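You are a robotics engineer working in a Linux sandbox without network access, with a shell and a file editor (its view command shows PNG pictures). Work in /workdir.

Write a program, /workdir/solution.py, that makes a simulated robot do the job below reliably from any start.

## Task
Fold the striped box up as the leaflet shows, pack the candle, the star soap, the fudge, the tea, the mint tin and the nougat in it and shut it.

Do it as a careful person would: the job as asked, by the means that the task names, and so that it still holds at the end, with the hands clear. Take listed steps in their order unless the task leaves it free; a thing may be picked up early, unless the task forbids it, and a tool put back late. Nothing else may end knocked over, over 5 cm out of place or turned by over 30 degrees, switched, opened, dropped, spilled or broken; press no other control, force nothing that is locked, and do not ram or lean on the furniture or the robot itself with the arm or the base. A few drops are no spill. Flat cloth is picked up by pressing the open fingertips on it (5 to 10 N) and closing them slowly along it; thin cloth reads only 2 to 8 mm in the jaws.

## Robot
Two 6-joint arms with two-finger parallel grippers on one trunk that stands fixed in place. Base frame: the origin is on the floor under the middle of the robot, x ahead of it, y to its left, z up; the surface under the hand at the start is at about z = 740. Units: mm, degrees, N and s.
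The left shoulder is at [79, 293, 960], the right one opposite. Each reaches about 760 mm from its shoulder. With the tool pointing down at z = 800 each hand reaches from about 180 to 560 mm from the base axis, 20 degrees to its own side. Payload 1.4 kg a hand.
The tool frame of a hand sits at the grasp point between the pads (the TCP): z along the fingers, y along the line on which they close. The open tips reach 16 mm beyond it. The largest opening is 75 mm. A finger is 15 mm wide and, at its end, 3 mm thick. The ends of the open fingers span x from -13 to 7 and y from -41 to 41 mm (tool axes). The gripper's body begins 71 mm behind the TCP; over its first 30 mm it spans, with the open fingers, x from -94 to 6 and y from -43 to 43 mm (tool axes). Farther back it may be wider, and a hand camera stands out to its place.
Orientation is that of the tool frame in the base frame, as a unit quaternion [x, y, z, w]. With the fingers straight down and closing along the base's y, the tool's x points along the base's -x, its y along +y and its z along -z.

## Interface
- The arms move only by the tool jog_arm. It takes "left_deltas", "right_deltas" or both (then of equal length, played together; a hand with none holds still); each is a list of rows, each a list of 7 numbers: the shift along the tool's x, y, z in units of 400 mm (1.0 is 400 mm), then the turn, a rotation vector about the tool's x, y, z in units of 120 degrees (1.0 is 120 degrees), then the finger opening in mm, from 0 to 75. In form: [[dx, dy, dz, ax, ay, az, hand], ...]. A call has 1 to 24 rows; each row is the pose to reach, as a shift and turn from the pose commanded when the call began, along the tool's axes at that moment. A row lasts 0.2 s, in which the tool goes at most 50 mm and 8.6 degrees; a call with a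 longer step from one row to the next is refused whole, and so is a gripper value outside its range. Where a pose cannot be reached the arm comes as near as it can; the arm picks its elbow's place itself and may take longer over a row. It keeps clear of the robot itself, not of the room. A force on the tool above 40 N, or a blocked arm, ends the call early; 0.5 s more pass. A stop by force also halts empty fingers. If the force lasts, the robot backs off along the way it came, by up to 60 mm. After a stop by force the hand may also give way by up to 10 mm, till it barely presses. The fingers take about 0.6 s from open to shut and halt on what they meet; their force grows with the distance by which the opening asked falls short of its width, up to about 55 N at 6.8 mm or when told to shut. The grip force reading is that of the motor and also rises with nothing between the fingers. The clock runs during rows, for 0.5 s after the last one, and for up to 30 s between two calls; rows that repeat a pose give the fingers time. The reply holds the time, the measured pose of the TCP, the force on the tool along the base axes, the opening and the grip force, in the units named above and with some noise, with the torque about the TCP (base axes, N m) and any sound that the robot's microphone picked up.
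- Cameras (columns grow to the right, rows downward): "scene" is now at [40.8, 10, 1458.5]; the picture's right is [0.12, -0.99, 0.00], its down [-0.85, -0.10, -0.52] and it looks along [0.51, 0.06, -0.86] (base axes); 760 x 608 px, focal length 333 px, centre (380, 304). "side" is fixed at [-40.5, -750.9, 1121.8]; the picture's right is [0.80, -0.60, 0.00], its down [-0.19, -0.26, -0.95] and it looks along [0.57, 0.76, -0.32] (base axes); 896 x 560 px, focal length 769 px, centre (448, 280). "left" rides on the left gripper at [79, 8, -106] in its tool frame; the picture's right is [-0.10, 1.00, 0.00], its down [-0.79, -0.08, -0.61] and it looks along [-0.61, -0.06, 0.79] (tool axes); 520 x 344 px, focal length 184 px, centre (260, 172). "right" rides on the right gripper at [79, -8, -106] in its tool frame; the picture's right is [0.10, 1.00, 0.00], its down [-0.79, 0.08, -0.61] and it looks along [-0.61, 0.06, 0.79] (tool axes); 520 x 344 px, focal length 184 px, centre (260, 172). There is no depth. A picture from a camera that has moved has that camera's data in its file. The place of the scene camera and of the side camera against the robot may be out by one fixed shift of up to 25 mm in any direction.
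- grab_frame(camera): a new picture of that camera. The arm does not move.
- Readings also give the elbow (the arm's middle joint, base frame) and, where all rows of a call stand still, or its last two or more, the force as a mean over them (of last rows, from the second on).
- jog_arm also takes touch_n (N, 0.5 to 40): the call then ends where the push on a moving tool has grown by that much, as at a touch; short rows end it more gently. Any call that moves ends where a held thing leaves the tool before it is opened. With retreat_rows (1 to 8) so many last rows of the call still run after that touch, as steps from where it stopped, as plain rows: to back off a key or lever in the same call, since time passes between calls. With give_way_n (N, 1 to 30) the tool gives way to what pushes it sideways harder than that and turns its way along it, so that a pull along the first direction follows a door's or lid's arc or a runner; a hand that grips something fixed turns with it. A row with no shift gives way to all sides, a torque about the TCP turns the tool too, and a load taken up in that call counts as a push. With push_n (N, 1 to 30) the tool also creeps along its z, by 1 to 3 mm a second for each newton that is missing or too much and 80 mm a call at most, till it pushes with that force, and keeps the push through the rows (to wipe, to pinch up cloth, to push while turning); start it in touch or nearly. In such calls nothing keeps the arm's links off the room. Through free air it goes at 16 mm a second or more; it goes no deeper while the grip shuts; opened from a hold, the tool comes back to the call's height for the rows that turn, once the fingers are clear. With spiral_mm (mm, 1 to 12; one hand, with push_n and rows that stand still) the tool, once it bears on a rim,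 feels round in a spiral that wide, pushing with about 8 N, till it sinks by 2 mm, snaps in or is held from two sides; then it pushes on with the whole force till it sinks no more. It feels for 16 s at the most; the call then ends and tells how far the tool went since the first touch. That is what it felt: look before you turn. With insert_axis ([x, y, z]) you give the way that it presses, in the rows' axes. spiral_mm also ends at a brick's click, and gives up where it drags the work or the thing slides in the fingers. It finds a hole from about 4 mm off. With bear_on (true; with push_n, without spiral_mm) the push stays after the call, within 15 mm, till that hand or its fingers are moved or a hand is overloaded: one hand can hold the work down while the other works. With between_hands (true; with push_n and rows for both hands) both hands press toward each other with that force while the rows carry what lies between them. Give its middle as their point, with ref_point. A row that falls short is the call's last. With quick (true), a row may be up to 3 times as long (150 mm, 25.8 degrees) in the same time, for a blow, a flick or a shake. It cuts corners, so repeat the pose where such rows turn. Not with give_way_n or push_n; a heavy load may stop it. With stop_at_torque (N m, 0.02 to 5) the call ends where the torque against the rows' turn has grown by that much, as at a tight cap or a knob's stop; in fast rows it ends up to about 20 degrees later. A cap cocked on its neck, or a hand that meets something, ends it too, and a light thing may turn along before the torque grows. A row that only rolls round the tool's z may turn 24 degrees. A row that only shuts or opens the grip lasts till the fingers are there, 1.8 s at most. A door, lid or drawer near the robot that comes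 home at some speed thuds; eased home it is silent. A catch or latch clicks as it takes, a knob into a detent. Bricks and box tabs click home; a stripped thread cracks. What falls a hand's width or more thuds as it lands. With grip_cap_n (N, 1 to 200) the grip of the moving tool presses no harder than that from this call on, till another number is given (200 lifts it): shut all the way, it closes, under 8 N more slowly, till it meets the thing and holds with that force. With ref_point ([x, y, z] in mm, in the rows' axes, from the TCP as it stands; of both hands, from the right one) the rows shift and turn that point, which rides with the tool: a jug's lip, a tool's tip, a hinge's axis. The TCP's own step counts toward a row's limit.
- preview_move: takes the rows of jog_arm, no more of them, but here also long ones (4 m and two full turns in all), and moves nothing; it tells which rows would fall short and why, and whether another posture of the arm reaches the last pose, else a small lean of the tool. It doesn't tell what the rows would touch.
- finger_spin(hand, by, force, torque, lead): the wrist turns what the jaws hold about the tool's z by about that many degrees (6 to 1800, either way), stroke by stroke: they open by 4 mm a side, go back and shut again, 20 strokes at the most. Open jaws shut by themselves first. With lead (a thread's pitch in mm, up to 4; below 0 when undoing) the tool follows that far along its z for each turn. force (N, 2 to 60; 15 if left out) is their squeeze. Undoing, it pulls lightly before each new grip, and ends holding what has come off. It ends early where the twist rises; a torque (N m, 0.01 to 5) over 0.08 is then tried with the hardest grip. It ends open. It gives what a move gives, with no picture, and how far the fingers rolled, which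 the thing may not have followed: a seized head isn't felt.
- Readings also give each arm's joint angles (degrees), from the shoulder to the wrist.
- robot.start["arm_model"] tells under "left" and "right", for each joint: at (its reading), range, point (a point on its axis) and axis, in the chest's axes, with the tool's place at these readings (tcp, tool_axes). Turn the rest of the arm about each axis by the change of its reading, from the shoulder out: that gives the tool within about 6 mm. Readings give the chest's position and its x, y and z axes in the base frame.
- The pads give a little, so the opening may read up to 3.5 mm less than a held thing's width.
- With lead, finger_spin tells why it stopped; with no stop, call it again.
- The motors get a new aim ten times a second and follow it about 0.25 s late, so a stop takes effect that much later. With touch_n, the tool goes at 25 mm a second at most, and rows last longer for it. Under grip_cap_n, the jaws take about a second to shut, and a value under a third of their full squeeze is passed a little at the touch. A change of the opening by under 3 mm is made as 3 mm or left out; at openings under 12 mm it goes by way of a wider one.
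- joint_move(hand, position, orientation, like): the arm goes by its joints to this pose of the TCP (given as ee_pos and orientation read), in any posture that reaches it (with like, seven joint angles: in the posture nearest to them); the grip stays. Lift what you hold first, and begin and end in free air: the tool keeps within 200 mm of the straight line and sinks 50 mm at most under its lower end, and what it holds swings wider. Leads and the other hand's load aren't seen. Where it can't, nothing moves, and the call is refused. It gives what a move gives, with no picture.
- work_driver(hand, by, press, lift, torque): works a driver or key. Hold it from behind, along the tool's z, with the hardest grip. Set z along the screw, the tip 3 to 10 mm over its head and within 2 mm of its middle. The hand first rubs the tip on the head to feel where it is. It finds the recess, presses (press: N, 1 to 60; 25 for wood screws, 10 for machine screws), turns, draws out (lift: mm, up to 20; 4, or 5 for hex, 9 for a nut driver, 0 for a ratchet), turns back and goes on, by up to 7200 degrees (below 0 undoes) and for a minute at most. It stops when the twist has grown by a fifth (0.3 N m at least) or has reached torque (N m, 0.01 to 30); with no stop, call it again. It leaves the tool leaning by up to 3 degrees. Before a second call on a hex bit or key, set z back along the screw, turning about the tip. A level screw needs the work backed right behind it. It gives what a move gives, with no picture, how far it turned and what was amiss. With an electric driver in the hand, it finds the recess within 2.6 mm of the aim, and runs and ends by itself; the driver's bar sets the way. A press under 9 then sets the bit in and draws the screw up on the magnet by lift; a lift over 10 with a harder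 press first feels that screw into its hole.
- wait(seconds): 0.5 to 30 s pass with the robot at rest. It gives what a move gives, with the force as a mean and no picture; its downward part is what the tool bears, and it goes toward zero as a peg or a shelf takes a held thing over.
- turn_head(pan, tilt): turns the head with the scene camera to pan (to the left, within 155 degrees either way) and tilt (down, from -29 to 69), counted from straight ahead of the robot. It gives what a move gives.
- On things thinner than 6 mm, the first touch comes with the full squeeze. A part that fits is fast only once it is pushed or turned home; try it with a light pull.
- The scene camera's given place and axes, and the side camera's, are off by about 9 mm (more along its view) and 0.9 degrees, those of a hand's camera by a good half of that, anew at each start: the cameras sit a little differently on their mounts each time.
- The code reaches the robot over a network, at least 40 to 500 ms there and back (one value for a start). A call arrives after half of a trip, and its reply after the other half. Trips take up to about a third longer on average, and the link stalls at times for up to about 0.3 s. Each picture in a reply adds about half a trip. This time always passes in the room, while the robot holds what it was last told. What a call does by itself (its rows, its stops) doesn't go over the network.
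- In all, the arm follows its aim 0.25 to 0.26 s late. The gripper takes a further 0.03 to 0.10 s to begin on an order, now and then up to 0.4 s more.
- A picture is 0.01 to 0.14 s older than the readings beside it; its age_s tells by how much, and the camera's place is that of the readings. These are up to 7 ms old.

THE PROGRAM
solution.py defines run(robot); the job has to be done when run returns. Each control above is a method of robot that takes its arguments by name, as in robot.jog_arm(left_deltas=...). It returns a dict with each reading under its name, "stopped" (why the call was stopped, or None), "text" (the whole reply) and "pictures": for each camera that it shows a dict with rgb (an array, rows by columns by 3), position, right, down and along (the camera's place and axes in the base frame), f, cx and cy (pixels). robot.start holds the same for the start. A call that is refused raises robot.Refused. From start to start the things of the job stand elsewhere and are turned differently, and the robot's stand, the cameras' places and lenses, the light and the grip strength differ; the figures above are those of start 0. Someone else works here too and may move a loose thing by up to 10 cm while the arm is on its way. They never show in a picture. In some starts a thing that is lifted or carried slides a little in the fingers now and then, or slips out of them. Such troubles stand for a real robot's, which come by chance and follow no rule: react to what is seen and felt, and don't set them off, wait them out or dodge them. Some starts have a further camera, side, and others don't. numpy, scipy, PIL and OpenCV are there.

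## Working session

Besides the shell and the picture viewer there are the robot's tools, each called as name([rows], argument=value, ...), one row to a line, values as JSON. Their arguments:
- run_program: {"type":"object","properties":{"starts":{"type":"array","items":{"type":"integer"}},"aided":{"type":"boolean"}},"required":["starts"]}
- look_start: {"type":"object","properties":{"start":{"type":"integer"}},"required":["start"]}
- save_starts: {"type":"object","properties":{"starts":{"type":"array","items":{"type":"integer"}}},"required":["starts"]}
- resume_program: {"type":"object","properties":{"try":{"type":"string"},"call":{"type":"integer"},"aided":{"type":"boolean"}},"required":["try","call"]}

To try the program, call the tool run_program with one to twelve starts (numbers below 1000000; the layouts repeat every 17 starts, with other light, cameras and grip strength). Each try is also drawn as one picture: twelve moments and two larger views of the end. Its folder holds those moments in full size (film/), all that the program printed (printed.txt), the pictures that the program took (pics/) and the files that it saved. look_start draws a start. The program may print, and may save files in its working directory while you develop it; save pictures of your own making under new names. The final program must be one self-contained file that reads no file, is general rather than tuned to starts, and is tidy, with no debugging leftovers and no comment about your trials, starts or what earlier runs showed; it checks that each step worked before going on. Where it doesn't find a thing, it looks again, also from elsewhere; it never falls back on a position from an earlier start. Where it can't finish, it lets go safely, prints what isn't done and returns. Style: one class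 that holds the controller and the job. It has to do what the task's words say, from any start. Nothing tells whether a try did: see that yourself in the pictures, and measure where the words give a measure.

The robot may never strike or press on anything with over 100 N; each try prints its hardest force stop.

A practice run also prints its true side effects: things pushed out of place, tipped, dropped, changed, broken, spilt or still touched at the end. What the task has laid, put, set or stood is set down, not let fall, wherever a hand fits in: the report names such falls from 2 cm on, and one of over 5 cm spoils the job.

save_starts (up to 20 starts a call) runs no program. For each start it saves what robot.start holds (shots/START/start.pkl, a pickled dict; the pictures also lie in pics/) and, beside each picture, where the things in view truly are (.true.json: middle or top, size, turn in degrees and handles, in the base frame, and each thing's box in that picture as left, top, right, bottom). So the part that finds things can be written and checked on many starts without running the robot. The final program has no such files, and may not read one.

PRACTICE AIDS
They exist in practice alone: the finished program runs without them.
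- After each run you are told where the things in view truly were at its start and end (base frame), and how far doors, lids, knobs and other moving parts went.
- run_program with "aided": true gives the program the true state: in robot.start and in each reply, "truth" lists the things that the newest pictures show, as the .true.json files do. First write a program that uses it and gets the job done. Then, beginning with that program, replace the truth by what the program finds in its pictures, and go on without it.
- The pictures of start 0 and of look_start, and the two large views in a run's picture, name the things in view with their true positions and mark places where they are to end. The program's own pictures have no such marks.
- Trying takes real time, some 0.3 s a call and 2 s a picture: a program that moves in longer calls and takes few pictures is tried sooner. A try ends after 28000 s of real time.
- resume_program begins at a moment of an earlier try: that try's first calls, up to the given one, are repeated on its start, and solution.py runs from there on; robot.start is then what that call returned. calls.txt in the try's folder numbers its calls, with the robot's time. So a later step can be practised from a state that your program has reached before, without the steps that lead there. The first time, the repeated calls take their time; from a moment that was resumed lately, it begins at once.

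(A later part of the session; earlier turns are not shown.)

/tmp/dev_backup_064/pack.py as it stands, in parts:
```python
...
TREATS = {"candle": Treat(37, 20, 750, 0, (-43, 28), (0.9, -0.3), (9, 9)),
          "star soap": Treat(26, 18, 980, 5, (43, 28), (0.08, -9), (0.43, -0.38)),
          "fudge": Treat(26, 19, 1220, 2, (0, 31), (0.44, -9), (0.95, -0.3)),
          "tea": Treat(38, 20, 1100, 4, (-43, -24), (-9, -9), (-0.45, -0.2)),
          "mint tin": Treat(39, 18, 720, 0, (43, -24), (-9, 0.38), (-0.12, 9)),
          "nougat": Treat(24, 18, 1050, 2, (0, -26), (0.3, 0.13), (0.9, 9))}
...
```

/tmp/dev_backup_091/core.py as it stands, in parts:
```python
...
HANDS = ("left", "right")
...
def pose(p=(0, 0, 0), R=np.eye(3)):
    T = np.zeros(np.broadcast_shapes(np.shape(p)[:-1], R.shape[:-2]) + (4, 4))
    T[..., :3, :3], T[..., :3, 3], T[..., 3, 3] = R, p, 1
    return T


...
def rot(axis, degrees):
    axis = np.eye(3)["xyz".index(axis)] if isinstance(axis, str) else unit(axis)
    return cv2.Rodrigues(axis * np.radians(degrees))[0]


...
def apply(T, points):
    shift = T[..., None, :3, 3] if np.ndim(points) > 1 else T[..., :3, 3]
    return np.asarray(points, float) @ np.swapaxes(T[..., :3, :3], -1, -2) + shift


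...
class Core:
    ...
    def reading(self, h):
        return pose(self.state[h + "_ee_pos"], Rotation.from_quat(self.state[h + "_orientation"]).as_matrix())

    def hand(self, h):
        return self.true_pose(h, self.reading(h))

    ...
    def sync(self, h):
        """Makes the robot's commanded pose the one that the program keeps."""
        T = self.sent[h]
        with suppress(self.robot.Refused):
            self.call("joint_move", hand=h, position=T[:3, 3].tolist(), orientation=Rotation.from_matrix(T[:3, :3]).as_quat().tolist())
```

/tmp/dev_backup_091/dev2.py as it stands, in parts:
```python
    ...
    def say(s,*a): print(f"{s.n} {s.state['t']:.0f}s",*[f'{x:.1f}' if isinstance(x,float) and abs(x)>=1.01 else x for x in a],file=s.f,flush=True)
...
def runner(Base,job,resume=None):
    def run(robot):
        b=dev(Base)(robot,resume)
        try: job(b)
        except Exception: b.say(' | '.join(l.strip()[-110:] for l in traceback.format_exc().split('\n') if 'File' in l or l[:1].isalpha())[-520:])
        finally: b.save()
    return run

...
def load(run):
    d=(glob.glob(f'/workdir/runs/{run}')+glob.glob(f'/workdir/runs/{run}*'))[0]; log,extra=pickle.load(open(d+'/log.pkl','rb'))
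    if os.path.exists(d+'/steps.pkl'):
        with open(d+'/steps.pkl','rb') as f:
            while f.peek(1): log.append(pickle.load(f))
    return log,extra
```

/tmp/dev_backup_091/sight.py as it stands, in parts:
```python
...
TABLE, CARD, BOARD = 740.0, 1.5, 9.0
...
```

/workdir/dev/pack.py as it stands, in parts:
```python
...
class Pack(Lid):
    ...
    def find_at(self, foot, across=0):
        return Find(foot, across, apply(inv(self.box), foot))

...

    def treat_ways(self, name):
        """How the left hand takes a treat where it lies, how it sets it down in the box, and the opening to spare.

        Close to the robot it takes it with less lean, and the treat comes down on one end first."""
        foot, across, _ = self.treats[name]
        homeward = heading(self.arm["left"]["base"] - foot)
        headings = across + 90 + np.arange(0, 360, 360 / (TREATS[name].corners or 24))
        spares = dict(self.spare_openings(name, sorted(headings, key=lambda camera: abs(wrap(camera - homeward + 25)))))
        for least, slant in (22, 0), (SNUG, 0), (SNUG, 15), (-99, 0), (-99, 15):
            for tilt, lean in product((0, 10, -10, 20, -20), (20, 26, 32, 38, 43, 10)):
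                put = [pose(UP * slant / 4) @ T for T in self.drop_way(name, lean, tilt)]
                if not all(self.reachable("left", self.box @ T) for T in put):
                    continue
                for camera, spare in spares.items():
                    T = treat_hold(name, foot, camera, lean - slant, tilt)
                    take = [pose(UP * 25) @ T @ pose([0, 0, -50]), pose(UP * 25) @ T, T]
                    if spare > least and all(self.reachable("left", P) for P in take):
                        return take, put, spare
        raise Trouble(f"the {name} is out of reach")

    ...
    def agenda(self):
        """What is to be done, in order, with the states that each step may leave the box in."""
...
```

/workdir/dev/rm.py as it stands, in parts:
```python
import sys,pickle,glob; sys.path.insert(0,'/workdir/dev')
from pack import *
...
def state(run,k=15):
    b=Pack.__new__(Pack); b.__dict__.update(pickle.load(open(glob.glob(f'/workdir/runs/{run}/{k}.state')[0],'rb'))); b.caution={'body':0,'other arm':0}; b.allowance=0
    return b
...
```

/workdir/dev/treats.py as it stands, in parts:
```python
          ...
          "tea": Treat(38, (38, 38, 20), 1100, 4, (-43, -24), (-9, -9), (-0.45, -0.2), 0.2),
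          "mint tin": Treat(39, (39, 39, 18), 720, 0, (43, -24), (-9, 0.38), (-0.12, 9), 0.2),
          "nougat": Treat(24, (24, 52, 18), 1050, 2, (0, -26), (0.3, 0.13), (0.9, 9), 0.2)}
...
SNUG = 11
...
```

```bash
cd /workdir; sed -n 532,553p runs/091_start91/calls.txt; grep -n "DONE" runs/090_start91/log.txt | tail -9 | cut -c1-150; ls runs/090_start91/*.state | tr '\n' ' '; cat > solution.py <<'EOF_S'
import sys; sys.path.insert(0,'/workdir/dev')
from dev2 import *
from pack import *
import pack as P, inspect, textwrap
def job(b):
    for h in HANDS:
        b.sent[h]=b.reading(h); b.goal[h]=b.hand(h); b.grip[h]=b.state[h+'_width']; b.load[h]=np.zeros(3); b.sync(h)
    b.treats={}
    ways=b.treat_ways
    src=textwrap.dedent(inspect.getsource(P.Pack.treat_ways)).replace('(22, 0), (SNUG, 0), (SNUG, 15)','(SNUG, 15), (22, 0)')
    ns=dict(vars(P)); exec(src,ns)
    def logged(name):
        r=(ns['treat_ways'](b,name) if name in ('nougat','mint tin') else ways(name))
        b.say('ways',name,b.treats[name].foot,'spare',float(r[2]),'take z',r[0][2][:3,2].round(2).tolist(),'put z',r[1][1][:3,2].round(2).tolist()); return r
    b.treat_ways=logged
    agenda(17)(b)
run=runner(Pack,job,'090_start91:15')
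EOF_S
```

```text
532 1073.1 s jog_arm
533 1077.5 s jog_arm
534 1079.2 s jog_arm
535 1081.9 s jog_arm
536 1082.0 s grab_frame
537 1085.6 s jog_arm
538 1087.0 s jog_arm
539 1088.8 s jog_arm
540 1088.9 s grab_frame
541 1093.3 s jog_arm
542 1093.4 s grab_frame
543 1094.5 s grab_frame
544 1099.3 s jog_arm
545 1099.4 s grab_frame
546 1103.0 s jog_arm
547 1103.0 s grab_frame
548 1105.6 s jog_arm
549 1105.7 s grab_frame
550 1108.7 s jog_arm
551 1108.8 s grab_frame
552 1111.7 s jog_arm
553 1117.9 s jog_arm
65:388 715s DONE raise the front wall front=32 top=3 nfe=84 inner=38 ns=85 ffe=85 fs=82 nbe=-4 [345 -207 0 y169 t0]
73:435 781s DONE roll and lock the inner wall front=90 top=87 nfe=90 inner=92 ns=89 ffe=90 fs=89 nbe=-4 [345 -205 0 y169 t0]
77:449 815s DONE fold the far back ear front=90 top=87 nfe=90 inner=92 ns=89 ffe=90 fs=90 nbe=-4 fbe=85 [345 -207 0 y169 t0]
81:463 843s DONE fold the near back ear front=90 top=87 nfe=90 inner=92 ns=90 ffe=90 fs=90 nbe=86 fbe=85 [344 -207 0 y170 t0]
86:482 899s DONE raise the back wall front=90 top=86 nfe=90 inner=94 ns=90 ffe=90 fs=90 nbe=86 fbe=85 [413 -156 0 y160 t0]
91:496 945s DONE crease the near wing front=90 top=85 nfe=90 inner=95 ns=90 ffe=90 fs=89 nw=90 nbe=86 lid=3 fbe=85 [425 -137 28 y150 t24]
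96:510 988s DONE crease the far wing front=90 top=84 nfe=90 inner=96 ns=90 ffe=90 fs=89 nw=90 nbe=86 lid=-3 fw=90 fbe=85 [358 -74 29 y140 t25]
107:546 1091s DONE crease the flap front=90 top=82 nfe=90 inner=98 ns=90 ffe=90 back=33 fs=89 nw=90 nbe=86 flap=76 fw=90 fbe=86 [391 -111 0 y159 t0]
111:557 1114s DONE set the box down front=90 top=81 nfe=90 inner=98 ns=90 ffe=90 back=19 fs=89 nw=90 nbe=86 flap=76 fw=90 fbe=85 [373 -95 0 y169 t0]
runs/090_start91/1.state runs/090_start91/10.state runs/090_start91/11.state runs/090_start91/12.state runs/090_start91/13.state runs/090_start91/14.state runs/090_start91/15.state runs/090_start91/2.state runs/090_start91/3.state runs/090_start91/4.state runs/090_start91/5.state runs/090_start91/6.state runs/090_start91/7.state runs/090_start91/8.state runs/090_start91/9.state 
```

resume_program(try="091_start91", call=541, aided=true)

```text
start 91: the program ran to its end; ended at 1186 s after 52 calls; force stops 1, the hardest at 40 N; side effects: none; picture: runs/092_start91/film.png
truly, at the start (base frame, mm): striped box middle [351.0, -184.0, 741.0], turned -153.0 degrees; candle middle [536.0, 56.0, 759.0], turned -154.0 degrees; striped box inside top [351.0, -185.0, 742.0], turned -153.0 degrees; star soap middle [471.0, 28.0, 758.0], turned -167.0 degrees; fudge middle [505.0, 130.0, 758.0], turned -71.0 degrees; tea middle [441.0, 104.0, 759.0], turned -152.0 degrees; mint tin middle [475.0, 204.0, 758.0], turned -170.0 degrees; nougat middle [410.0, 178.0, 758.0], turned -64.0 degrees; striped box front wall middle [307.0, -99.0, 741.0], turned to -0.0 degrees (shut 90.0, open 0.0); striped box wall top middle [294.0, -73.0, 741.0], turned to -0.0 degrees (shut 90.0, open 0.0); treats board middle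 [473.0, 117.0, 744.0], turned -158.0 degrees; striped box right front ear middle [203.0, -152.0, 741.0], turned to -0.0 degrees (shut 90.0, open 0.0); striped box inner wall middle [281.0, -49.0, 741.0], turned to -0.0 degrees (shut 90.0, open 0.0); striped box right side middle [247.0, -238.0, 741.0], turned to 0.0 degrees (shut 90.0, open 0.0); striped box left front ear middle [410.0, -44.0, 741.0], turned to -0.0 degrees (shut 90.0, open 0.0); striped box back wall middle [395.0, -269.0, 741.0], turned to -0.0 degrees (shut 90.0, open 0.0)
truly, at the end (base frame, mm): striped box middle [384.0, -110.0, 741.0], turned -179.0 degrees; candle middle [428.0, -139.0, 752.0], turned 162.0 degrees; striped box inside top [384.0, -112.0, 742.0], turned -179.0 degrees; star soap middle [341.0, -146.0, 751.0], turned -178.0 degrees; fudge middle [385.0, -145.0, 751.0], turned -89.0 degrees; tea middle [425.0, -88.0, 752.0], turned 91.0 degrees; mint tin middle [475.0, 204.0, 758.0], turned -170.0 degrees; nougat middle [410.0, 178.0, 758.0], turned -64.0 degrees; striped box wall top middle [383.0, -43.0, 793.0], turned to 85.9 degrees (shut 90.0, open 0.0); striped box right back ear middle [322.0, -181.0, 767.0], turned to 84.8 degrees (shut 90.0, open 0.0); striped box left back ear middle [449.0, -179.0, 767.0], turned to 84.1 degrees (shut 90.0, open 0.0); striped box inner wall middle [383.0, -46.0, 768.0], turned to 93.3 degrees (shut 90.0, open 0.0); striped box back wall middle [386.0, -205.0, 748.0], turned to 15.8 degrees (shut 90.0, open 0.0); striped box right side middle [293.0, -112.0, 767.0], turned to 89.5 degrees (shut 90.0, open 0.0); striped box front wall middle [383.0, -41.0, 767.0], turned to 89.5 degrees (shut 90.0, open 0.0); striped box left side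 middle [475.0, -109.0, 767.0], turned to 89.1 degrees (shut 90.0, open 0.0)
truly, parts that move: striped box front wall turns from 90 (shut) to 0 (open) degrees: -0 at the start, -1 to 90.6 on the way, 89.5 at the end; striped box wall top turns from 90 (shut) to 0 (open) degrees: -0 at the start, -0.1 to 90.8 on the way, 85.9 at the end; striped box right front ear turns from 90 (shut) to 0 (open) degrees: -0 at the start, -16.5 to 152.6 on the way, 89.6 at the end; striped box inner wall turns from 90 (shut) to 0 (open) degrees: -0 at the start, -0.1 to 126.4 on the way, 93.3 at the end; striped box right side turns from 90 (shut) to 0 (open) degrees: 0 at the start, 0 to 148.3 on the way, 89.5 at the end; striped box left front ear turns from 90 (shut) to 0 (open) degrees: -0 at the start, -12.8 to 152.9 on the way, 89.6 at the end; striped box back wall turns from 90 (shut) to 0 (open) degrees: -0 at the start, -0.9 to 15.8 on the way, 15.8 at the end; striped box left side turns from 90 (shut) to 0 (open) degrees: -0 at the start, -0 to 147 on the way, 89.1 at the end
```

```bash
cd /workdir; cut -c1-330 runs/092_start91/log.txt
```

```text
560 1095s   see scene 0.00 0 [ 0.  -0.  -0.1] 0.0
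563 1101s   see right 0.88 181 [-25.9   3.7   0.1] 12.7
567 1108s ways fudge [506.6 120.3 749. ] spare 152.0 take z [0.13, -0.42, -0.9] put z [0.0, 0.44, -0.9]
569 1111s ways fudge [508.9 123.  749. ] spare -3.1 take z [0.14, -0.42, -0.9] put z [0.0, 0.44, -0.9]
571 1114s   see scene 0.00 0 [ 0.  -0.  -0.1] 0.0
574 1120s   see right 0.93 177 [ 0.5  1.5 -0.1] 0.2
578 1126s ways tea [461.8 118.  749. ] spare 22.5 take z [0.31, 0.14, -0.94] put z [0.0, 0.34, -0.94]
580 1128s ways tea [461.7 113.8 749. ] spare 22.0 take z [0.32, 0.13, -0.94] put z [0.0, 0.34, -0.94]
582 1134s gripped tea tip [ -80.3 -229.    14.1] e [ 0.4  1.8 -0.7] F [ 2. -1.  1.] w 37.6 12.2 front=90 top=86 nfe=90 inner=93 ns=90 ffe=90 back=16 fs=89 nw=90 nbe=85 flap=76 lid=3 fw=91 fbe=84 [384 -110 0 y-179 t0]
585 1141s   see scene 0.00 0 [ 0.  -0.  -0.1] 0.0
586 1144s put tip [-43.2 -25.2  10. ] e [-0.2 -1.7  2.2] F [ 1. -0.  1.] w 37.6 12.6 front=90 top=86 nfe=90 inner=93 ns=90 ffe=90 back=16 fs=89 nw=90 nbe=85 flap=76 lid=3 fw=91 fbe=84 [384 -110 0 y-179 t0]
589 1148s   lies tea [-41.4 -21.3  11. ] 0 [384 -110 0 y-179 t0]
591 1153s   see scene 0.00 0 [ 0.  -0.  -0.1] 0.0
594 1158s   see right 0.95 178 [-0.2  0.2 -0.2] -0.2
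598 1164s ways fudge [506.5 121.4 749. ] spare 152.0 take z [0.13, -0.42, -0.9] put z [0.0, 0.44, -0.9]
600 1167s ways fudge [509.3 123.3 749. ] spare 152.0 take z [0.14, -0.42, -0.9] put z [0.0, 0.44, -0.9]
602 1174s gripped fudge tip [-126.3 -239.3   15.2] e [0.5 1.  0.4] F [ 0. -0.  1.] w 25.6 11.9 front=90 top=86 nfe=90 inner=93 ns=90 ffe=90 back=16 fs=89 nw=90 nbe=85 flap=76 lid=3 fw=91 fbe=84 [384 -110 0 y-179 t0]
605 1179s   see scene 0.00 0 [ 0.   0.  -0.1] -0.0
606 1182s put tip [ 0.7 32.4  9.7] e [0.7 0.2 1.8] F [ 0. -0.  1.] w 25.6 11.8 front=90 top=86 nfe=90 inner=93 ns=90 ffe=90 back=16 fs=89 nw=90 nbe=85 flap=76 lid=3 fw=91 fbe=84 [384 -110 0 y-179 t0]
609 1185s   lies fudge [-0.4 35.  10. ] 0 [384 -110 0 y-179 t0]
609 1185s Traceback (most recent call last): | File "/workdir/dev/dev2.py", line 49, in run | File "solution.py", line 16, in job | File "/workdir/dev/dev2.py", line 59, in job | File "/workdir/dev/dev2.py", line 18, in keep | AttributeError: Can't get local object 'job.<locals>.logged'
```

```bash
cd /workdir; tail -2 runs/092_start91/calls.txt; cat > solution.py <<'EOF_S'
import sys; sys.path.insert(0,'/workdir/dev')
from dev2 import *
from pack import *
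import pack as P, inspect, textwrap
src=textwrap.dedent(inspect.getsource(P.Pack.treat_ways)).replace('(22, 0), (SNUG, 0), (SNUG, 15)','(SNUG, 15), (22, 0)')
ns=dict(vars(P)); exec(src,ns)
class Q(Pack):
    def treat_ways(b,name):
        r=ns['treat_ways'](b,name); r=(r[0],r[1],min(r[2],12))
        b.say('ways',name,b.treats[name].foot,'spare',float(r[2]),'take z',r[0][2][:3,2].round(2).tolist(),'put z',r[1][1][:3,2].round(2).tolist()); return r
def job(b):
    for h in HANDS:
        b.sent[h]=b.reading(h); b.goal[h]=b.hand(h); b.grip[h]=b.state[h+'_width']; b.load[h]=np.zeros(3); b.sync(h)
    b.treats={}; b.box=pose([384,-110,TABLE],rot('z',181))
    for k in ('candle','star soap','fudge','tea'): b.treats[k]=b.find_at(apply(b.box,[*TREATS[k].slot,1.5]))
    agenda(19)(b)
run=runner(Q,job,'090_start91:15')
EOF_S
```

```text
592 1185.4 s jog_arm
593 1185.5 s grab_frame
```

resume_program(try="092_start91", call=593, aided=true)

```text
start 91: the program ran to its end; ended at 1339 s after 75 calls; force stops 0; side effects: none; picture: runs/093_start91/film.png
truly, at the start (base frame, mm): striped box middle [351.0, -184.0, 741.0], turned -153.0 degrees; candle middle [536.0, 56.0, 759.0], turned -154.0 degrees; striped box inside top [351.0, -185.0, 742.0], turned -153.0 degrees; star soap middle [471.0, 28.0, 758.0], turned -167.0 degrees; fudge middle [505.0, 130.0, 758.0], turned -71.0 degrees; tea middle [441.0, 104.0, 759.0], turned -152.0 degrees; mint tin middle [475.0, 204.0, 758.0], turned -170.0 degrees; nougat middle [410.0, 178.0, 758.0], turned -64.0 degrees; striped box front wall middle [307.0, -99.0, 741.0], turned to -0.0 degrees (shut 90.0, open 0.0); striped box wall top middle [294.0, -73.0, 741.0], turned to -0.0 degrees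 (shut 90.0, open 0.0); treats board middle [473.0, 117.0, 744.0], turned -158.0 degrees; striped box right front ear middle [203.0, -152.0, 741.0], turned to -0.0 degrees (shut 90.0, open 0.0); striped box inner wall middle [281.0, -49.0, 741.0], turned to -0.0 degrees (shut 90.0, open 0.0); striped box right side middle [247.0, -238.0, 741.0], turned to 0.0 degrees (shut 90.0, open 0.0); striped box left front ear middle [410.0, -44.0, 741.0], turned to -0.0 degrees (shut 90.0, open 0.0); striped box back wall middle [395.0, -269.0, 741.0], turned to -0.0 degrees (shut 90.0, open 0.0)
truly, at the end (base frame, mm): striped box middle [384.0, -114.0, 741.0], turned -179.0 degrees; candle middle [428.0, -142.0, 752.0], turned 162.0 degrees; striped box inside top [384.0, -115.0, 742.0], turned -179.0 degrees; star soap middle [340.0, -149.0, 751.0], turned -178.0 degrees; fudge middle [385.0, -147.0, 751.0], turned -89.0 degrees; tea middle [425.0, -91.0, 752.0], turned 91.0 degrees; mint tin middle [340.0, -91.0, 751.0], turned 137.0 degrees; nougat middle [384.0, -89.0, 751.0], turned -89.0 degrees; treats board middle [473.0, 117.0, 744.0], turned -158.0 degrees; striped box wall top middle [383.0, -46.0, 793.0], turned to 85.9 degrees (shut 90.0, open 0.0); striped box right back ear middle [322.0, -182.0, 767.0], turned to 89.5 degrees (shut 90.0, open 0.0); striped box front wall middle [383.0, -44.0, 767.0], turned to 89.5 degrees (shut 90.0, open 0.0); striped box back wall middle [385.0, -184.0, 767.0], turned to 87.6 degrees (shut 90.0, open 0.0); striped box inner wall middle [383.0, -49.0, 768.0], turned to 93.3 degrees (shut 90.0, open 0.0); striped box lid flap middle [383.0, -52.0, 773.0], turned to 88.2 degrees (shut 90.0, open 0.0); striped box left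 front ear middle [445.0, -45.0, 767.0], turned to 89.6 degrees (shut 90.0, open 0.0)
truly, parts that move: striped box front wall turns from 90 (shut) to 0 (open) degrees: -0 at the start, -0 to 89.5 on the way, 89.5 at the end; striped box wall top turns from 90 (shut) to 0 (open) degrees: -0 at the start, -0 to 85.9 on the way, 85.9 at the end; striped box right front ear turns from 90 (shut) to 0 (open) degrees: -0 at the start, -0 to -0 on the way, -0 at the end; striped box inner wall turns from 90 (shut) to 0 (open) degrees: -0 at the start, -0 to 93.3 on the way, 93.3 at the end; striped box right side turns from 90 (shut) to 0 (open) degrees: 0 at the start, 0 to 89.5 on the way, 89.4 at the end; striped box left front ear turns from 90 (shut) to 0 (open) degrees: -0 at the start, -0 to 89.6 on the way, 89.6 at the end; striped box back wall turns from 90 (shut) to 0 (open) degrees: -0 at the start, -0 to 90.5 on the way, 87.6 at the end; striped box lid flap turns from 90 (shut) to 0 (open) degrees: 75.6 at the start, 74.8 to 111.1 on the way, 88.2 at the end
```

```bash
cd /workdir; grep -E "ways|gripped|put|lies|TROUBLE|DONE" runs/093_start91/log.txt | cut -c1-125; cd dev; python lint.py | grep -v top; python build.py; cp /tmp/solution.py /workdir/solution.py; wc -l ../solution.py; cd ..; python -c "import solution"; cp solution.py /tmp/solution_094.py; rm -rf /tmp/dev_backup_094; cp -r dev /tmp/dev_backup_094; diff /tmp/solution_091.py solution.py | grep -c '^[<>]'
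```

```text
568 1203s ways mint tin [480.6 194.  749. ] spare 12.0 take z [0.06, -0.06, -1.0] put z [0.0, 0.34, -0.94]
570 1205s ways mint tin [481.6 193.7 749. ] spare 12.0 take z [0.07, -0.05, -1.0] put z [0.0, 0.34, -0.94]
572 1211s gripped mint tin tip [ -96.9 -311.6   16.3] e [0.3 0.8 1.4] F [ 2. -1.  1.] w 38.7 12.2 front=90 top=86 nfe=90 inne
576 1220s put tip [ 43.4 -25.3  14.7] e [ 0.4 -1.9  3.2] F [ 1. -1.  1.] w 38.7 12.5 front=90 top=86 nfe=90 inner=93 ns=90 ff
579 1223s   lies mint tin [ 43.6 -22.8  10. ] 0 [384 -110 0 y-179 t0]
579 1223s DONE pack the mint tin front=90 top=86 nfe=90 inner=93 ns=90 ffe=90 back=16 fs=89 nw=90 nbe=85 flap=76 lid=3 fw=91 
588 1238s ways nougat [414.9 168.7 749. ] spare 12.0 take z [0.04, -0.08, -1.0] put z [0.0, 0.34, -0.94]
590 1241s ways nougat [416.2 170.8 749. ] spare 12.0 take z [0.04, -0.08, -1.0] put z [0.0, 0.34, -0.94]
592 1246s gripped nougat tip [ -31.5 -288.6   15.4] e [0.3 0.2 0.6] F [ 1. -1.  0.] w 23.6 13.1 front=90 top=86 nfe=90 inner=
596 1254s put tip [ -0.9 -26.8  13.8] e [-0.9 -1.3  2.3] F [-0.  0.  4.] w 23.6 12.3 front=90 top=86 nfe=90 inner=93 ns=90 ff
599 1257s   lies nougat [ -0.4 -24.   10. ] 0 [384 -110 0 y-179 t0]
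599 1257s DONE pack the nougat front=90 top=86 nfe=90 inner=93 ns=90 ffe=90 back=16 fs=89 nw=90 nbe=85 flap=76 lid=3 fw=91 fb
605 1267s DONE check that all is packed front=90 top=86 nfe=90 inner=93 ns=90 ffe=90 back=16 fs=89 nw=90 nbe=85 flap=76 lid=3
631 1332s DONE shut the lid front=90 top=86 nfe=90 inner=93 ns=89 ffe=90 back=88 fs=89 nw=90 nbe=90 flap=88 lid=92 fw=90 fbe=
632 1339s DONE take the hands away front=90 top=86 nfe=90 inner=93 ns=89 ffe=90 back=88 fs=89 nw=90 nbe=90 flap=88 lid=92 fw=
pack unused work
1996 lines
1996 ../solution.py
87
```

run_program(starts=[105,106,107,108,109,110,111,112,113,114,115,116])

```text
start 105: the program ran to its end; ended at 1316 s after 610 calls; force stops 0; side effects: none; picture: runs/094_start105/film.png
truly, at the start (base frame, mm): striped box middle [464.0, -308.0, 741.0], turned 26.0 degrees; candle middle [490.0, 141.0, 759.0], turned -90.0 degrees; striped box inside top [463.0, -306.0, 742.0], turned 26.0 degrees; star soap middle [488.0, 71.0, 758.0], turned -103.0 degrees; fudge middle [410.0, 147.0, 758.0], turned -7.0 degrees; tea middle [406.0, 77.0, 759.0], turned -88.0 degrees; mint tin middle [331.0, 152.0, 758.0], turned -106.0 degrees; nougat middle [326.0, 83.0, 758.0], turned 0.0 degrees; striped box left lid wing middle [283.0, -183.0, 741.0], turned to 0.0 degrees (shut 90.0, open 0.0); striped box left back ear middle [317.0, -274.0, 741.0], turned to 0.0 degrees (shut 90.0, open 0.0); striped box lid middle [381.0, -139.0, 741.0], turned to 0.0 degrees (shut 90.0, open 0.0); striped box back wall middle [422.0, -222.0, 741.0], turned to -0.0 degrees (shut 90.0, open 0.0); striped box lid flap middle [342.0, -60.0, 741.0], turned to 0.0 degrees (shut 90.0, open 0.0); striped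 box left side middle [359.0, -359.0, 741.0], turned to -0.0 degrees (shut 90.0, open 0.0); striped box right lid wing middle [476.0, -89.0, 741.0], turned to 0.0 degrees (shut 90.0, open 0.0); striped box right back ear middle [527.0, -171.0, 741.0], turned to 0.0 degrees (shut 90.0, open 0.0)
truly, at the end (base frame, mm): striped box middle [371.0, -87.0, 741.0], turned 172.0 degrees; candle middle [410.0, -117.0, 752.0], turned -142.0 degrees; striped box inside top [371.0, -88.0, 742.0], turned 172.0 degrees; star soap middle [326.0, -110.0, 751.0], turned -116.0 degrees; fudge middle [367.0, -112.0, 751.0], turned -98.0 degrees; tea middle [416.0, -67.0, 752.0], turned -98.0 degrees; mint tin middle [334.0, -55.0, 751.0], turned -145.0 degrees; nougat middle [376.0, -60.0, 760.0], turned -98.0 degrees; treats board middle [408.0, 112.0, 744.0], turned -94.0 degrees; striped box right front ear middle [319.0, -12.0, 767.0], turned to 89.6 degrees (shut 90.0, open 0.0); striped box wall top middle [381.0, -20.0, 793.0], turned to 84.2 degrees (shut 90.0, open 0.0); striped box front wall middle [381.0, -18.0, 767.0], turned to 89.5 degrees (shut 90.0, open 0.0); striped box inner wall middle [380.0, -23.0, 768.0], turned to 95.0 degrees (shut 90.0, open 0.0); striped box lid flap middle [380.0, -26.0, 773.0], turned to 88.1 degrees (shut 90.0, open 0.0); striped box left front ear middle [442.0, -29.0, 767.0], turned to 89.6 degrees (shut 90.0, open 0.0); striped box right lid wing middle [285.0, -77.0, 774.0], turned to 90.8 degrees (shut 90.0, open 0.0)
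truly, parts that move: striped box left lid wing turns from 90 (shut) to 0 (open) degrees: 0 at the start, 0 to 159.3 on the way, 90.3 at the end; striped box left back ear turns from 90 (shut) to 0 (open) degrees: 0 at the start, -11.6 to 152.9 on the way, 89.5 at the end; striped box lid turns from 90 (shut) to 0 (open) degrees: 0 at the start, -2.5 to 92.2 on the way, 91.6 at the end; striped box back wall turns from 90 (shut) to 0 (open) degrees: -0 at the start, -0.7 to 90.5 on the way, 87.7 at the end; striped box lid flap turns from 90 (shut) to 0 (open) degrees: 0 at the start, -8.3 to 137 on the way, 88.1 at the end; striped box left side turns from 90 (shut) to 0 (open) degrees: -0 at the start, -0 to 146.3 on the way, 89.4 at the end; striped box right lid wing turns from 90 (shut) to 0 (open) degrees: 0 at the start, -0.8 to 160.3 on the way, 90.8 at the end; striped box right back ear turns from 90 (shut) to 0 (open) degrees: 0 at the start, -11.6 to 153.5 on the way, 89.5 at the end
Next: prepare the work
Next: raise the sides
Next: set the sides upright
Next: bend the inner wall
Next: fold the near front ear
Next: fold the far front ear
Next: raise the front wall
Next: roll and lock the inner wall
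Next: fold the far back ear
Next: fold the near back ear
Next: raise the back wall
Next: crease the near wing
Next: crease the far wing
Next: crease the flap
Next: set the box down
Next: pack the candle
Trouble: the candle isn't between the fingers
Next: pack the star soap
Next: pack the fudge
Next: pack the tea
Next: pack the mint tin
Next: pack the nougat
Next: check that all is packed
Next: shut the lid
Next: take the hands away
The box is folded, packed and shut.

start 106: the program ran to its end; ended at 1222 s after 626 calls; force stops 0; side effects: none; picture: runs/094_start106/film.png
truly, at the start (base frame, mm): striped box middle [337.0, -166.0, 741.0], turned -174.0 degrees; candle middle [334.0, 123.0, 759.0], turned 177.0 degrees; striped box inside top [337.0, -167.0, 742.0], turned -174.0 degrees; star soap middle [264.0, 130.0, 758.0], turned 164.0 degrees; fudge middle [344.0, 203.0, 758.0], turned -100.0 degrees; tea middle [274.0, 211.0, 759.0], turned 179.0 degrees; mint tin middle [353.0, 282.0, 758.0], turned 161.0 degrees; nougat middle [284.0, 291.0, 758.0], turned -93.0 degrees; striped box inner wall middle [320.0, -15.0, 741.0], turned to -0.0 degrees (shut 90.0, open 0.0); striped box wall top middle [323.0, -42.0, 741.0], turned to -0.0 degrees (shut 90.0, open 0.0); striped box front wall middle [326.0, -71.0, 741.0], turned to -0.0 degrees (shut 90.0, open 0.0); striped box right front ear middle [210.0, -82.0, 741.0], turned to -0.0 degrees (shut 90.0, open 0.0); striped box right side middle [220.0, -178.0, 741.0], turned to -0.0 degrees (shut 90.0, open 0.0); striped box left front ear middle [442.0, -57.0, 741.0], turned to -0.0 degrees (shut 90.0, open 0.0); treats board middle [309.0, 207.0, 744.0], turned 173.0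 degrees; striped box left side middle [453.0, -153.0, 741.0], turned to -0.0 degrees (shut 90.0, open 0.0)
truly, at the end (base frame, mm): striped box middle [398.0, -103.0, 741.0], turned -179.0 degrees; candle middle [441.0, -130.0, 752.0], turned -165.0 degrees; striped box inside top [398.0, -105.0, 742.0], turned -179.0 degrees; star soap middle [355.0, -134.0, 751.0], turned -180.0 degrees; fudge middle [398.0, -138.0, 751.0], turned -89.0 degrees; tea middle [439.0, -81.0, 752.0], turned -179.0 degrees; mint tin middle [356.0, -77.0, 751.0], turned 103.0 degrees; nougat middle [397.0, -82.0, 751.0], turned -89.0 degrees; treats board middle [309.0, 207.0, 744.0], turned 173.0 degrees; striped box wall top middle [397.0, -36.0, 793.0], turned to 82.8 degrees (shut 90.0, open 0.0); striped box right front ear middle [335.0, -36.0, 767.0], turned to 89.6 degrees (shut 90.0, open 0.0); striped box front wall middle [397.0, -33.0, 767.0], turned to 89.5 degrees (shut 90.0, open 0.0); striped box inner wall middle [397.0, -39.0, 768.0], turned to 96.3 degrees (shut 90.0, open 0.0); striped box lid flap middle [397.0, -42.0, 772.0], turned to 88.1 degrees (shut 90.0, open 0.0); striped box left front ear middle [459.0, -35.0, 767.0], turned to 89.6 degrees (shut 90.0, open 0.0); striped box right back ear middle [335.0, -171.0, 767.0], turned to 89.5 degrees (shut 90.0, open 0.0)
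truly, parts that move: striped box inner wall turns from 90 (shut) to 0 (open) degrees: -0 at the start, -0.1 to 136 on the way, 96.3 at the end; striped box wall top turns from 90 (shut) to 0 (open) degrees: -0 at the start, -1.6 to 88.3 on the way, 82.8 at the end; striped box front wall turns from 90 (shut) to 0 (open) degrees: -0 at the start, -0.7 to 90.5 on the way, 89.5 at the end; striped box right front ear turns from 90 (shut) to 0 (open) degrees: -0 at the start, -18.5 to 152.5 on the way, 89.6 at the end; striped box right side turns from 90 (shut) to 0 (open) degrees: -0 at the start, -0 to 149.1 on the way, 89.4 at the end; striped box left front ear turns from 90 (shut) to 0 (open) degrees: -0 at the start, -14.9 to 152.8 on the way, 89.6 at the end; striped box left side turns from 90 (shut) to 0 (open) degrees: -0 at the start, -0 to 148 on the way, 89.1 at the end; striped box lid flap turns from 90 (shut) to 0 (open) degrees: 0 at the start, -14.5 to 136.5 on the way, 88.1 at the end
Next: prepare the work
Next: raise the sides
Next: set the sides upright
Next: bend the inner wall
Next: fold the near front ear
Next: fold the far front ear
Next: raise the front wall
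Next: roll and lock the inner wall
Next: fold the far back ear
Next: fold the near back ear
Next: raise the back wall
Next: crease the near wing
Next: crease the far wing
Next: crease the flap
Next: set the box down
Next: pack the candle
Trouble: the candle isn't between the fingers
Trouble: stopped in row 5 (left hand): the held thing left the tool; the commanded pose is now the measured one
Next: pack the star soap
Next: pack the fudge
Next: pack the tea
Next: pack the mint tin
Next: pack the nougat
Next: check that all is packed
Next: shut the lid
Next: take the hands away
The box is folded, packed and shut.

start 107: the program ran to its end; ended at 1374 s after 709 calls; force stops 3, the hardest at 40 N; side effects: none; picture: runs/094_start107/film.png
truly, at the start (base frame, mm): striped box middle [468.0, -316.0, 741.0], turned -153.0 degrees; candle middle [493.0, 128.0, 759.0], turned 71.0 degrees; striped box inside top [468.0, -317.0, 742.0], turned -153.0 degrees; star soap middle [518.0, 194.0, 758.0], turned 58.0 degrees; fudge middle [567.0, 98.0, 758.0], turned 154.0 degrees; tea middle [594.0, 162.0, 759.0], turned 73.0 degrees; mint tin middle [641.0, 67.0, 758.0], turned 55.0 degrees; nougat middle [668.0, 131.0, 758.0], turned 161.0 degrees; striped box inner wall middle [398.0, -181.0, 741.0], turned to 0.0 degrees (shut 90.0, open 0.0); striped box wall top middle [411.0, -206.0, 741.0], turned to -0.0 degrees (shut 90.0, open 0.0); striped box front wall middle [424.0, -231.0, 741.0], turned to -0.0 degrees (shut 90.0, open 0.0); striped box right front ear middle [320.0, -284.0, 741.0], turned to -0.0 degrees (shut 90.0, open 0.0); striped box left front ear middle [528.0, -177.0, 741.0], turned to -0.0 degrees (shut 90.0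, open 0.0); striped box right side middle [364.0, -370.0, 741.0], turned to -0.0 degrees (shut 90.0, open 0.0); striped box left side middle [572.0, -263.0, 741.0], turned to -0.0 degrees (shut 90.0, open 0.0); treats board middle [581.0, 130.0, 744.0], turned 67.0 degrees
truly, at the end (base frame, mm): striped box middle [410.0, -27.0, 741.0], turned 175.0 degrees; candle middle [450.0, -55.0, 752.0], turned 30.0 degrees; striped box inside top [410.0, -28.0, 742.0], turned 175.0 degrees; star soap middle [364.0, -51.0, 751.0], turned 33.0 degrees; fudge middle [408.0, -61.0, 751.0], turned 86.0 degrees; tea middle [454.0, -11.0, 752.0], turned -4.0 degrees; mint tin middle [368.0, -3.0, 751.0], turned -2.0 degrees; nougat middle [411.0, -7.0, 751.0], turned 86.0 degrees; striped box right front ear middle [354.0, 45.0, 767.0], turned to 89.6 degrees (shut 90.0, open 0.0); striped box wall top middle [416.0, 40.0, 793.0], turned to 85.3 degrees (shut 90.0, open 0.0); striped box front wall middle [416.0, 42.0, 767.0], turned to 89.5 degrees (shut 90.0, open 0.0); striped box lid flap middle [415.0, 34.0, 776.0], turned to 89.3 degrees (shut 90.0, open 0.0); striped box inner wall middle [416.0, 37.0, 768.0], turned to 93.9 degrees (shut 90.0, open 0.0); striped box right lid wing middle [323.0, -22.0, 776.0], turned to 90.6 degrees (shut 90.0, open 0.0); striped box right side middle [319.0, -20.0, 767.0], turned to 89.4 degrees (shut 90.0, open 0.0); striped box left front ear middle [478.0, 35.0, 767.0], turned to 89.6 degrees (shut 90.0, open 0.0)
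truly, parts that move: striped box inner wall turns from 90 (shut) to 0 (open) degrees: 0 at the start, -0.1 to 128 on the way, 93.9 at the end; striped box wall top turns from 90 (shut) to 0 (open) degrees: -0 at the start, -0.5 to 90.9 on the way, 85.3 at the end; striped box front wall turns from 90 (shut) to 0 (open) degrees: -0 at the start, -2.1 to 90.6 on the way, 89.5 at the end; striped box right front ear turns from 90 (shut) to 0 (open) degrees: -0 at the start, -14.1 to 152.7 on the way, 89.6 at the end; striped box left front ear turns from 90 (shut) to 0 (open) degrees: -0 at the start, -10.5 to 152.8 on the way, 89.6 at the end; striped box right side turns from 90 (shut) to 0 (open) degrees: -0 at the start, -0 to 147.6 on the way, 89.4 at the end; striped box left side turns from 90 (shut) to 0 (open) degrees: -0 at the start, -0 to 145.9 on the way, 89.1 at the end; striped box back wall turns from 90 (shut) to 0 (open) degrees: -0 at the start, -1.1 to 90.5 on the way, 87.6 at the end
Next: prepare the work
Next: raise the sides
Next: set the sides upright
Next: bend the inner wall
Next: fold the near front ear
Next: fold the far front ear
Next: raise the front wall
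Next: roll and lock the inner wall
Next: fold the far back ear
Next: fold the near back ear
Next: raise the back wall
Next: crease the near wing
Next: crease the far wing
Next: crease the flap
Next: set the box down
Next: pack the candle
Next: pack the star soap
Trouble: the star soap isn't between the fingers
Next: pack the fudge
Next: pack the tea
Next: pack the mint tin
Next: pack the nougat
Next: check that all is packed
Next: shut the lid
Next: take the hands away
The box is folded, packed and shut.

start 108: the program ran to its end; ended at 1208 s after 623 calls; force stops 2, the hardest at 40 N; side effects: none; picture: runs/094_start108/film.png
truly, at the start (base frame, mm): striped box middle [351.0, -184.0, 741.0], turned -153.0 degrees; candle middle [536.0, 56.0, 759.0], turned -154.0 degrees; striped box inside top [351.0, -185.0, 742.0], turned -153.0 degrees; star soap middle [471.0, 28.0, 758.0], turned -167.0 degrees; fudge middle [505.0, 130.0, 758.0], turned -71.0 degrees; tea middle [441.0, 104.0, 759.0], turned -152.0 degrees; mint tin middle [475.0, 204.0, 758.0], turned -170.0 degrees; nougat middle [410.0, 178.0, 758.0], turned -64.0 degrees; striped box front wall middle [307.0, -99.0, 741.0], turned to -0.0 degrees (shut 90.0, open 0.0); striped box wall top middle [294.0, -73.0, 741.0], turned to -0.0 degrees (shut 90.0, open 0.0); striped box inner wall middle [281.0, -49.0, 741.0], turned to -0.0 degrees (shut 90.0, open 0.0); treats board middle [473.0, 117.0, 744.0], turned -158.0 degrees; striped box left front ear middle [410.0, -44.0, 741.0], turned to -0.0 degrees (shut 90.0, open 0.0); striped box right front ear middle [203.0, -152.0, 741.0], turned to -0.0 degrees (shut 90.0, open 0.0); striped box left side middle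 [455.0, -130.0, 741.0], turned to -0.0 degrees (shut 90.0, open 0.0); striped box right side middle [247.0, -238.0, 741.0], turned to 0.0 degrees (shut 90.0, open 0.0)
truly, at the end (base frame, mm): striped box middle [356.0, -97.0, 741.0], turned 169.0 degrees; candle middle [392.0, -133.0, 752.0], turned 163.0 degrees; striped box inside top [356.0, -99.0, 742.0], turned 169.0 degrees; star soap middle [307.0, -115.0, 751.0], turned 168.0 degrees; fudge middle [349.0, -128.0, 751.0], turned -101.0 degrees; tea middle [401.0, -81.0, 752.0], turned 169.0 degrees; mint tin middle [319.0, -64.0, 751.0], turned 125.0 degrees; nougat middle [359.0, -70.0, 751.0], turned -101.0 degrees; treats board middle [473.0, 117.0, 744.0], turned -158.0 degrees; striped box wall top middle [369.0, -31.0, 793.0], turned to 92.2 degrees (shut 90.0, open 0.0); striped box front wall middle [369.0, -29.0, 767.0], turned to 89.5 degrees (shut 90.0, open 0.0); striped box lid flap middle [368.0, -37.0, 772.0], turned to 87.9 degrees (shut 90.0, open 0.0); striped box inner wall middle [368.0, -34.0, 767.0], turned to 87.1 degrees (shut 90.0, open 0.0); striped box back wall middle [343.0, -167.0, 767.0], turned to 87.7 degrees (shut 90.0, open 0.0); striped box left front ear middle [430.0, -43.0, 767.0], turned to 89.6 degrees (shut 90.0, open 0.0); striped box right lid wing middle [269.0, -83.0, 774.0], turned to 89.4 degrees (shut 90.0, open 0.0)
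truly, parts that move: striped box front wall turns from 90 (shut) to 0 (open) degrees: -0 at the start, -1.7 to 90.5 on the way, 89.5 at the end; striped box wall top turns from 90 (shut) to 0 (open) degrees: -0 at the start, -1.7 to 96.7 on the way, 92.2 at the end; striped box inner wall turns from 90 (shut) to 0 (open) degrees: -0 at the start, -0.1 to 128 on the way, 87.1 at the end; striped box left front ear turns from 90 (shut) to 0 (open) degrees: -0 at the start, -7.9 to 152.6 on the way, 89.6 at the end; striped box right front ear turns from 90 (shut) to 0 (open) degrees: -0 at the start, -19.7 to 152.5 on the way, 89.6 at the end; striped box left side turns from 90 (shut) to 0 (open) degrees: -0 at the start, -0 to 144.6 on the way, 89.4 at the end; striped box right side turns from 90 (shut) to 0 (open) degrees: 0 at the start, 0 to 149.5 on the way, 89.5 at the end; striped box back wall turns from 90 (shut) to 0 (open) degrees: -0 at the start, -0.9 to 90.5 on the way, 87.7 at the end
Next: prepare the work
Next: raise the sides
Next: set the sides upright
Next: bend the inner wall
Next: fold the near front ear
Next: fold the far front ear
Next: raise the front wall
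Next: roll and lock the inner wall
Next: fold the far back ear
Next: fold the near back ear
Next: raise the back wall
Next: crease the near wing
Next: crease the far wing
Next: crease the flap
Next: set the box down
Next: pack the candle
Next: pack the star soap
Next: pack the fudge
Next: pack the tea
Next: pack the mint tin
Next: pack the nougat
Next: check that all is packed
Next: shut the lid
Next: take the hands away
The box is folded, packed and shut.

start 109: the program ran to its end; ended at 1393 s after 587 calls; force stops 0; side effects: none; picture: runs/094_start109/film.png
truly, at the start (base frame, mm): striped box middle [445.0, -248.0, 741.0], turned 142.0 degrees; candle middle [501.0, 60.0, 759.0], turned -128.0 degrees; striped box inside top [444.0, -249.0, 742.0], turned 142.0 degrees; star soap middle [456.0, 6.0, 758.0], turned -141.0 degrees; fudge middle [441.0, 113.0, 758.0], turned -45.0 degrees; tea middle [395.0, 61.0, 759.0], turned -126.0 degrees; mint tin middle [382.0, 166.0, 758.0], turned -144.0 degrees; nougat middle [335.0, 114.0, 758.0], turned -38.0 degrees; striped box right side middle [352.0, -176.0, 741.0], turned to 0.0 degrees (shut 90.0, open 0.0); striped box right front ear middle [412.0, -100.0, 741.0], turned to -0.0 degrees (shut 90.0, open 0.0); striped box right back ear middle [295.0, -252.0, 741.0], turned to 0.0 degrees (shut 90.0, open 0.0); treats board middle [418.0, 87.0, 744.0], turned -132.0 degrees; striped box front wall middle [503.0, -172.0, 741.0], turned to -0.0 degrees (shut 90.0, open 0.0); striped box wall top middle [521.0, -150.0, 741.0], turned to -0.0 degrees (shut 90.0, open 0.0); striped box inner wall middle [538.0, -128.0, 741.0], turned to -0.0 degrees (shut 90.0, open 0.0);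 striped box back wall middle [386.0, -324.0, 741.0], turned to -0.0 degrees (shut 90.0, open 0.0)
truly, at the end (base frame, mm): striped box middle [358.0, -132.0, 741.0], turned 179.0 degrees; candle middle [400.0, -161.0, 752.0], turned -169.0 degrees; striped box inside top [358.0, -133.0, 742.0], turned 179.0 degrees; star soap middle [311.0, -163.0, 751.0], turned 175.0 degrees; fudge middle [355.0, -164.0, 751.0], turned -90.0 degrees; tea middle [398.0, -110.0, 752.0], turned 180.0 degrees; mint tin middle [314.0, -109.0, 751.0], turned 172.0 degrees; nougat middle [356.0, -108.0, 751.0], turned -90.0 degrees; treats board middle [418.0, 87.0, 744.0], turned -132.0 degrees; striped box right back ear middle [294.0, -198.0, 767.0], turned to 89.5 degrees (shut 90.0, open 0.0); striped box back wall middle [357.0, -202.0, 767.0], turned to 87.6 degrees (shut 90.0, open 0.0); striped box left back ear middle [421.0, -200.0, 767.0], turned to 89.5 degrees (shut 90.0, open 0.0); striped box wall top middle [359.0, -64.0, 793.0], turned to 84.2 degrees (shut 90.0, open 0.0); striped box right front ear middle [297.0, -64.0, 767.0], turned to 89.6 degrees (shut 90.0, open 0.0); striped box front wall middle [359.0, -62.0, 767.0], turned to 89.5 degrees (shut 90.0, open 0.0); striped box inner wall middle [359.0, -67.0, 768.0], turned to 95.0 degrees (shut 90.0, open 0.0)
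truly, parts that move: striped box right side turns from 90 (shut) to 0 (open) degrees: 0 at the start, 0 to 142 on the way, 89.3 at the end; striped box right front ear turns from 90 (shut) to 0 (open) degrees: -0 at the start, -9.9 to 152.4 on the way, 89.6 at the end; striped box right back ear turns from 90 (shut) to 0 (open) degrees: 0 at the start, -7.4 to 151.4 on the way, 89.5 at the end; striped box front wall turns from 90 (shut) to 0 (open) degrees: -0 at the start, -2.6 to 90.5 on the way, 89.5 at the end; striped box wall top turns from 90 (shut) to 0 (open) degrees: -0 at the start, -1.5 to 90 on the way, 84.2 at the end; striped box inner wall turns from 90 (shut) to 0 (open) degrees: -0 at the start, -0.1 to 139.3 on the way, 95 at the end; striped box back wall turns from 90 (shut) to 0 (open) degrees: -0 at the start, -1.4 to 90.5 on the way, 87.6 at the end; striped box lid flap turns from 90 (shut) to 0 (open) degrees: 0 at the start, -19.6 to 136.4 on the way, 88.3 at the end
Next: prepare the work
Next: raise the sides
Next: set the sides upright
Next: bend the inner wall
Next: fold the near front ear
Next: fold the far front ear
Next: raise the front wall
Next: roll and lock the inner wall
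Next: fold the far back ear
Next: fold the near back ear
Next: raise the back wall
Next: crease the near wing
Next: crease the far wing
Next: crease the flap
Next: set the box down
Next: pack the candle
Next: pack the star soap
Next: pack the fudge
Next: pack the tea
Next: pack the mint tin
Next: pack the nougat
Next: check that all is packed
Next: shut the lid
Next: take the hands away
The box is folded, packed and shut.

start 110: the program ran to its end; ended at 1472 s after 670 calls; force stops 0; side effects: none; picture: runs/094_start110/film.png
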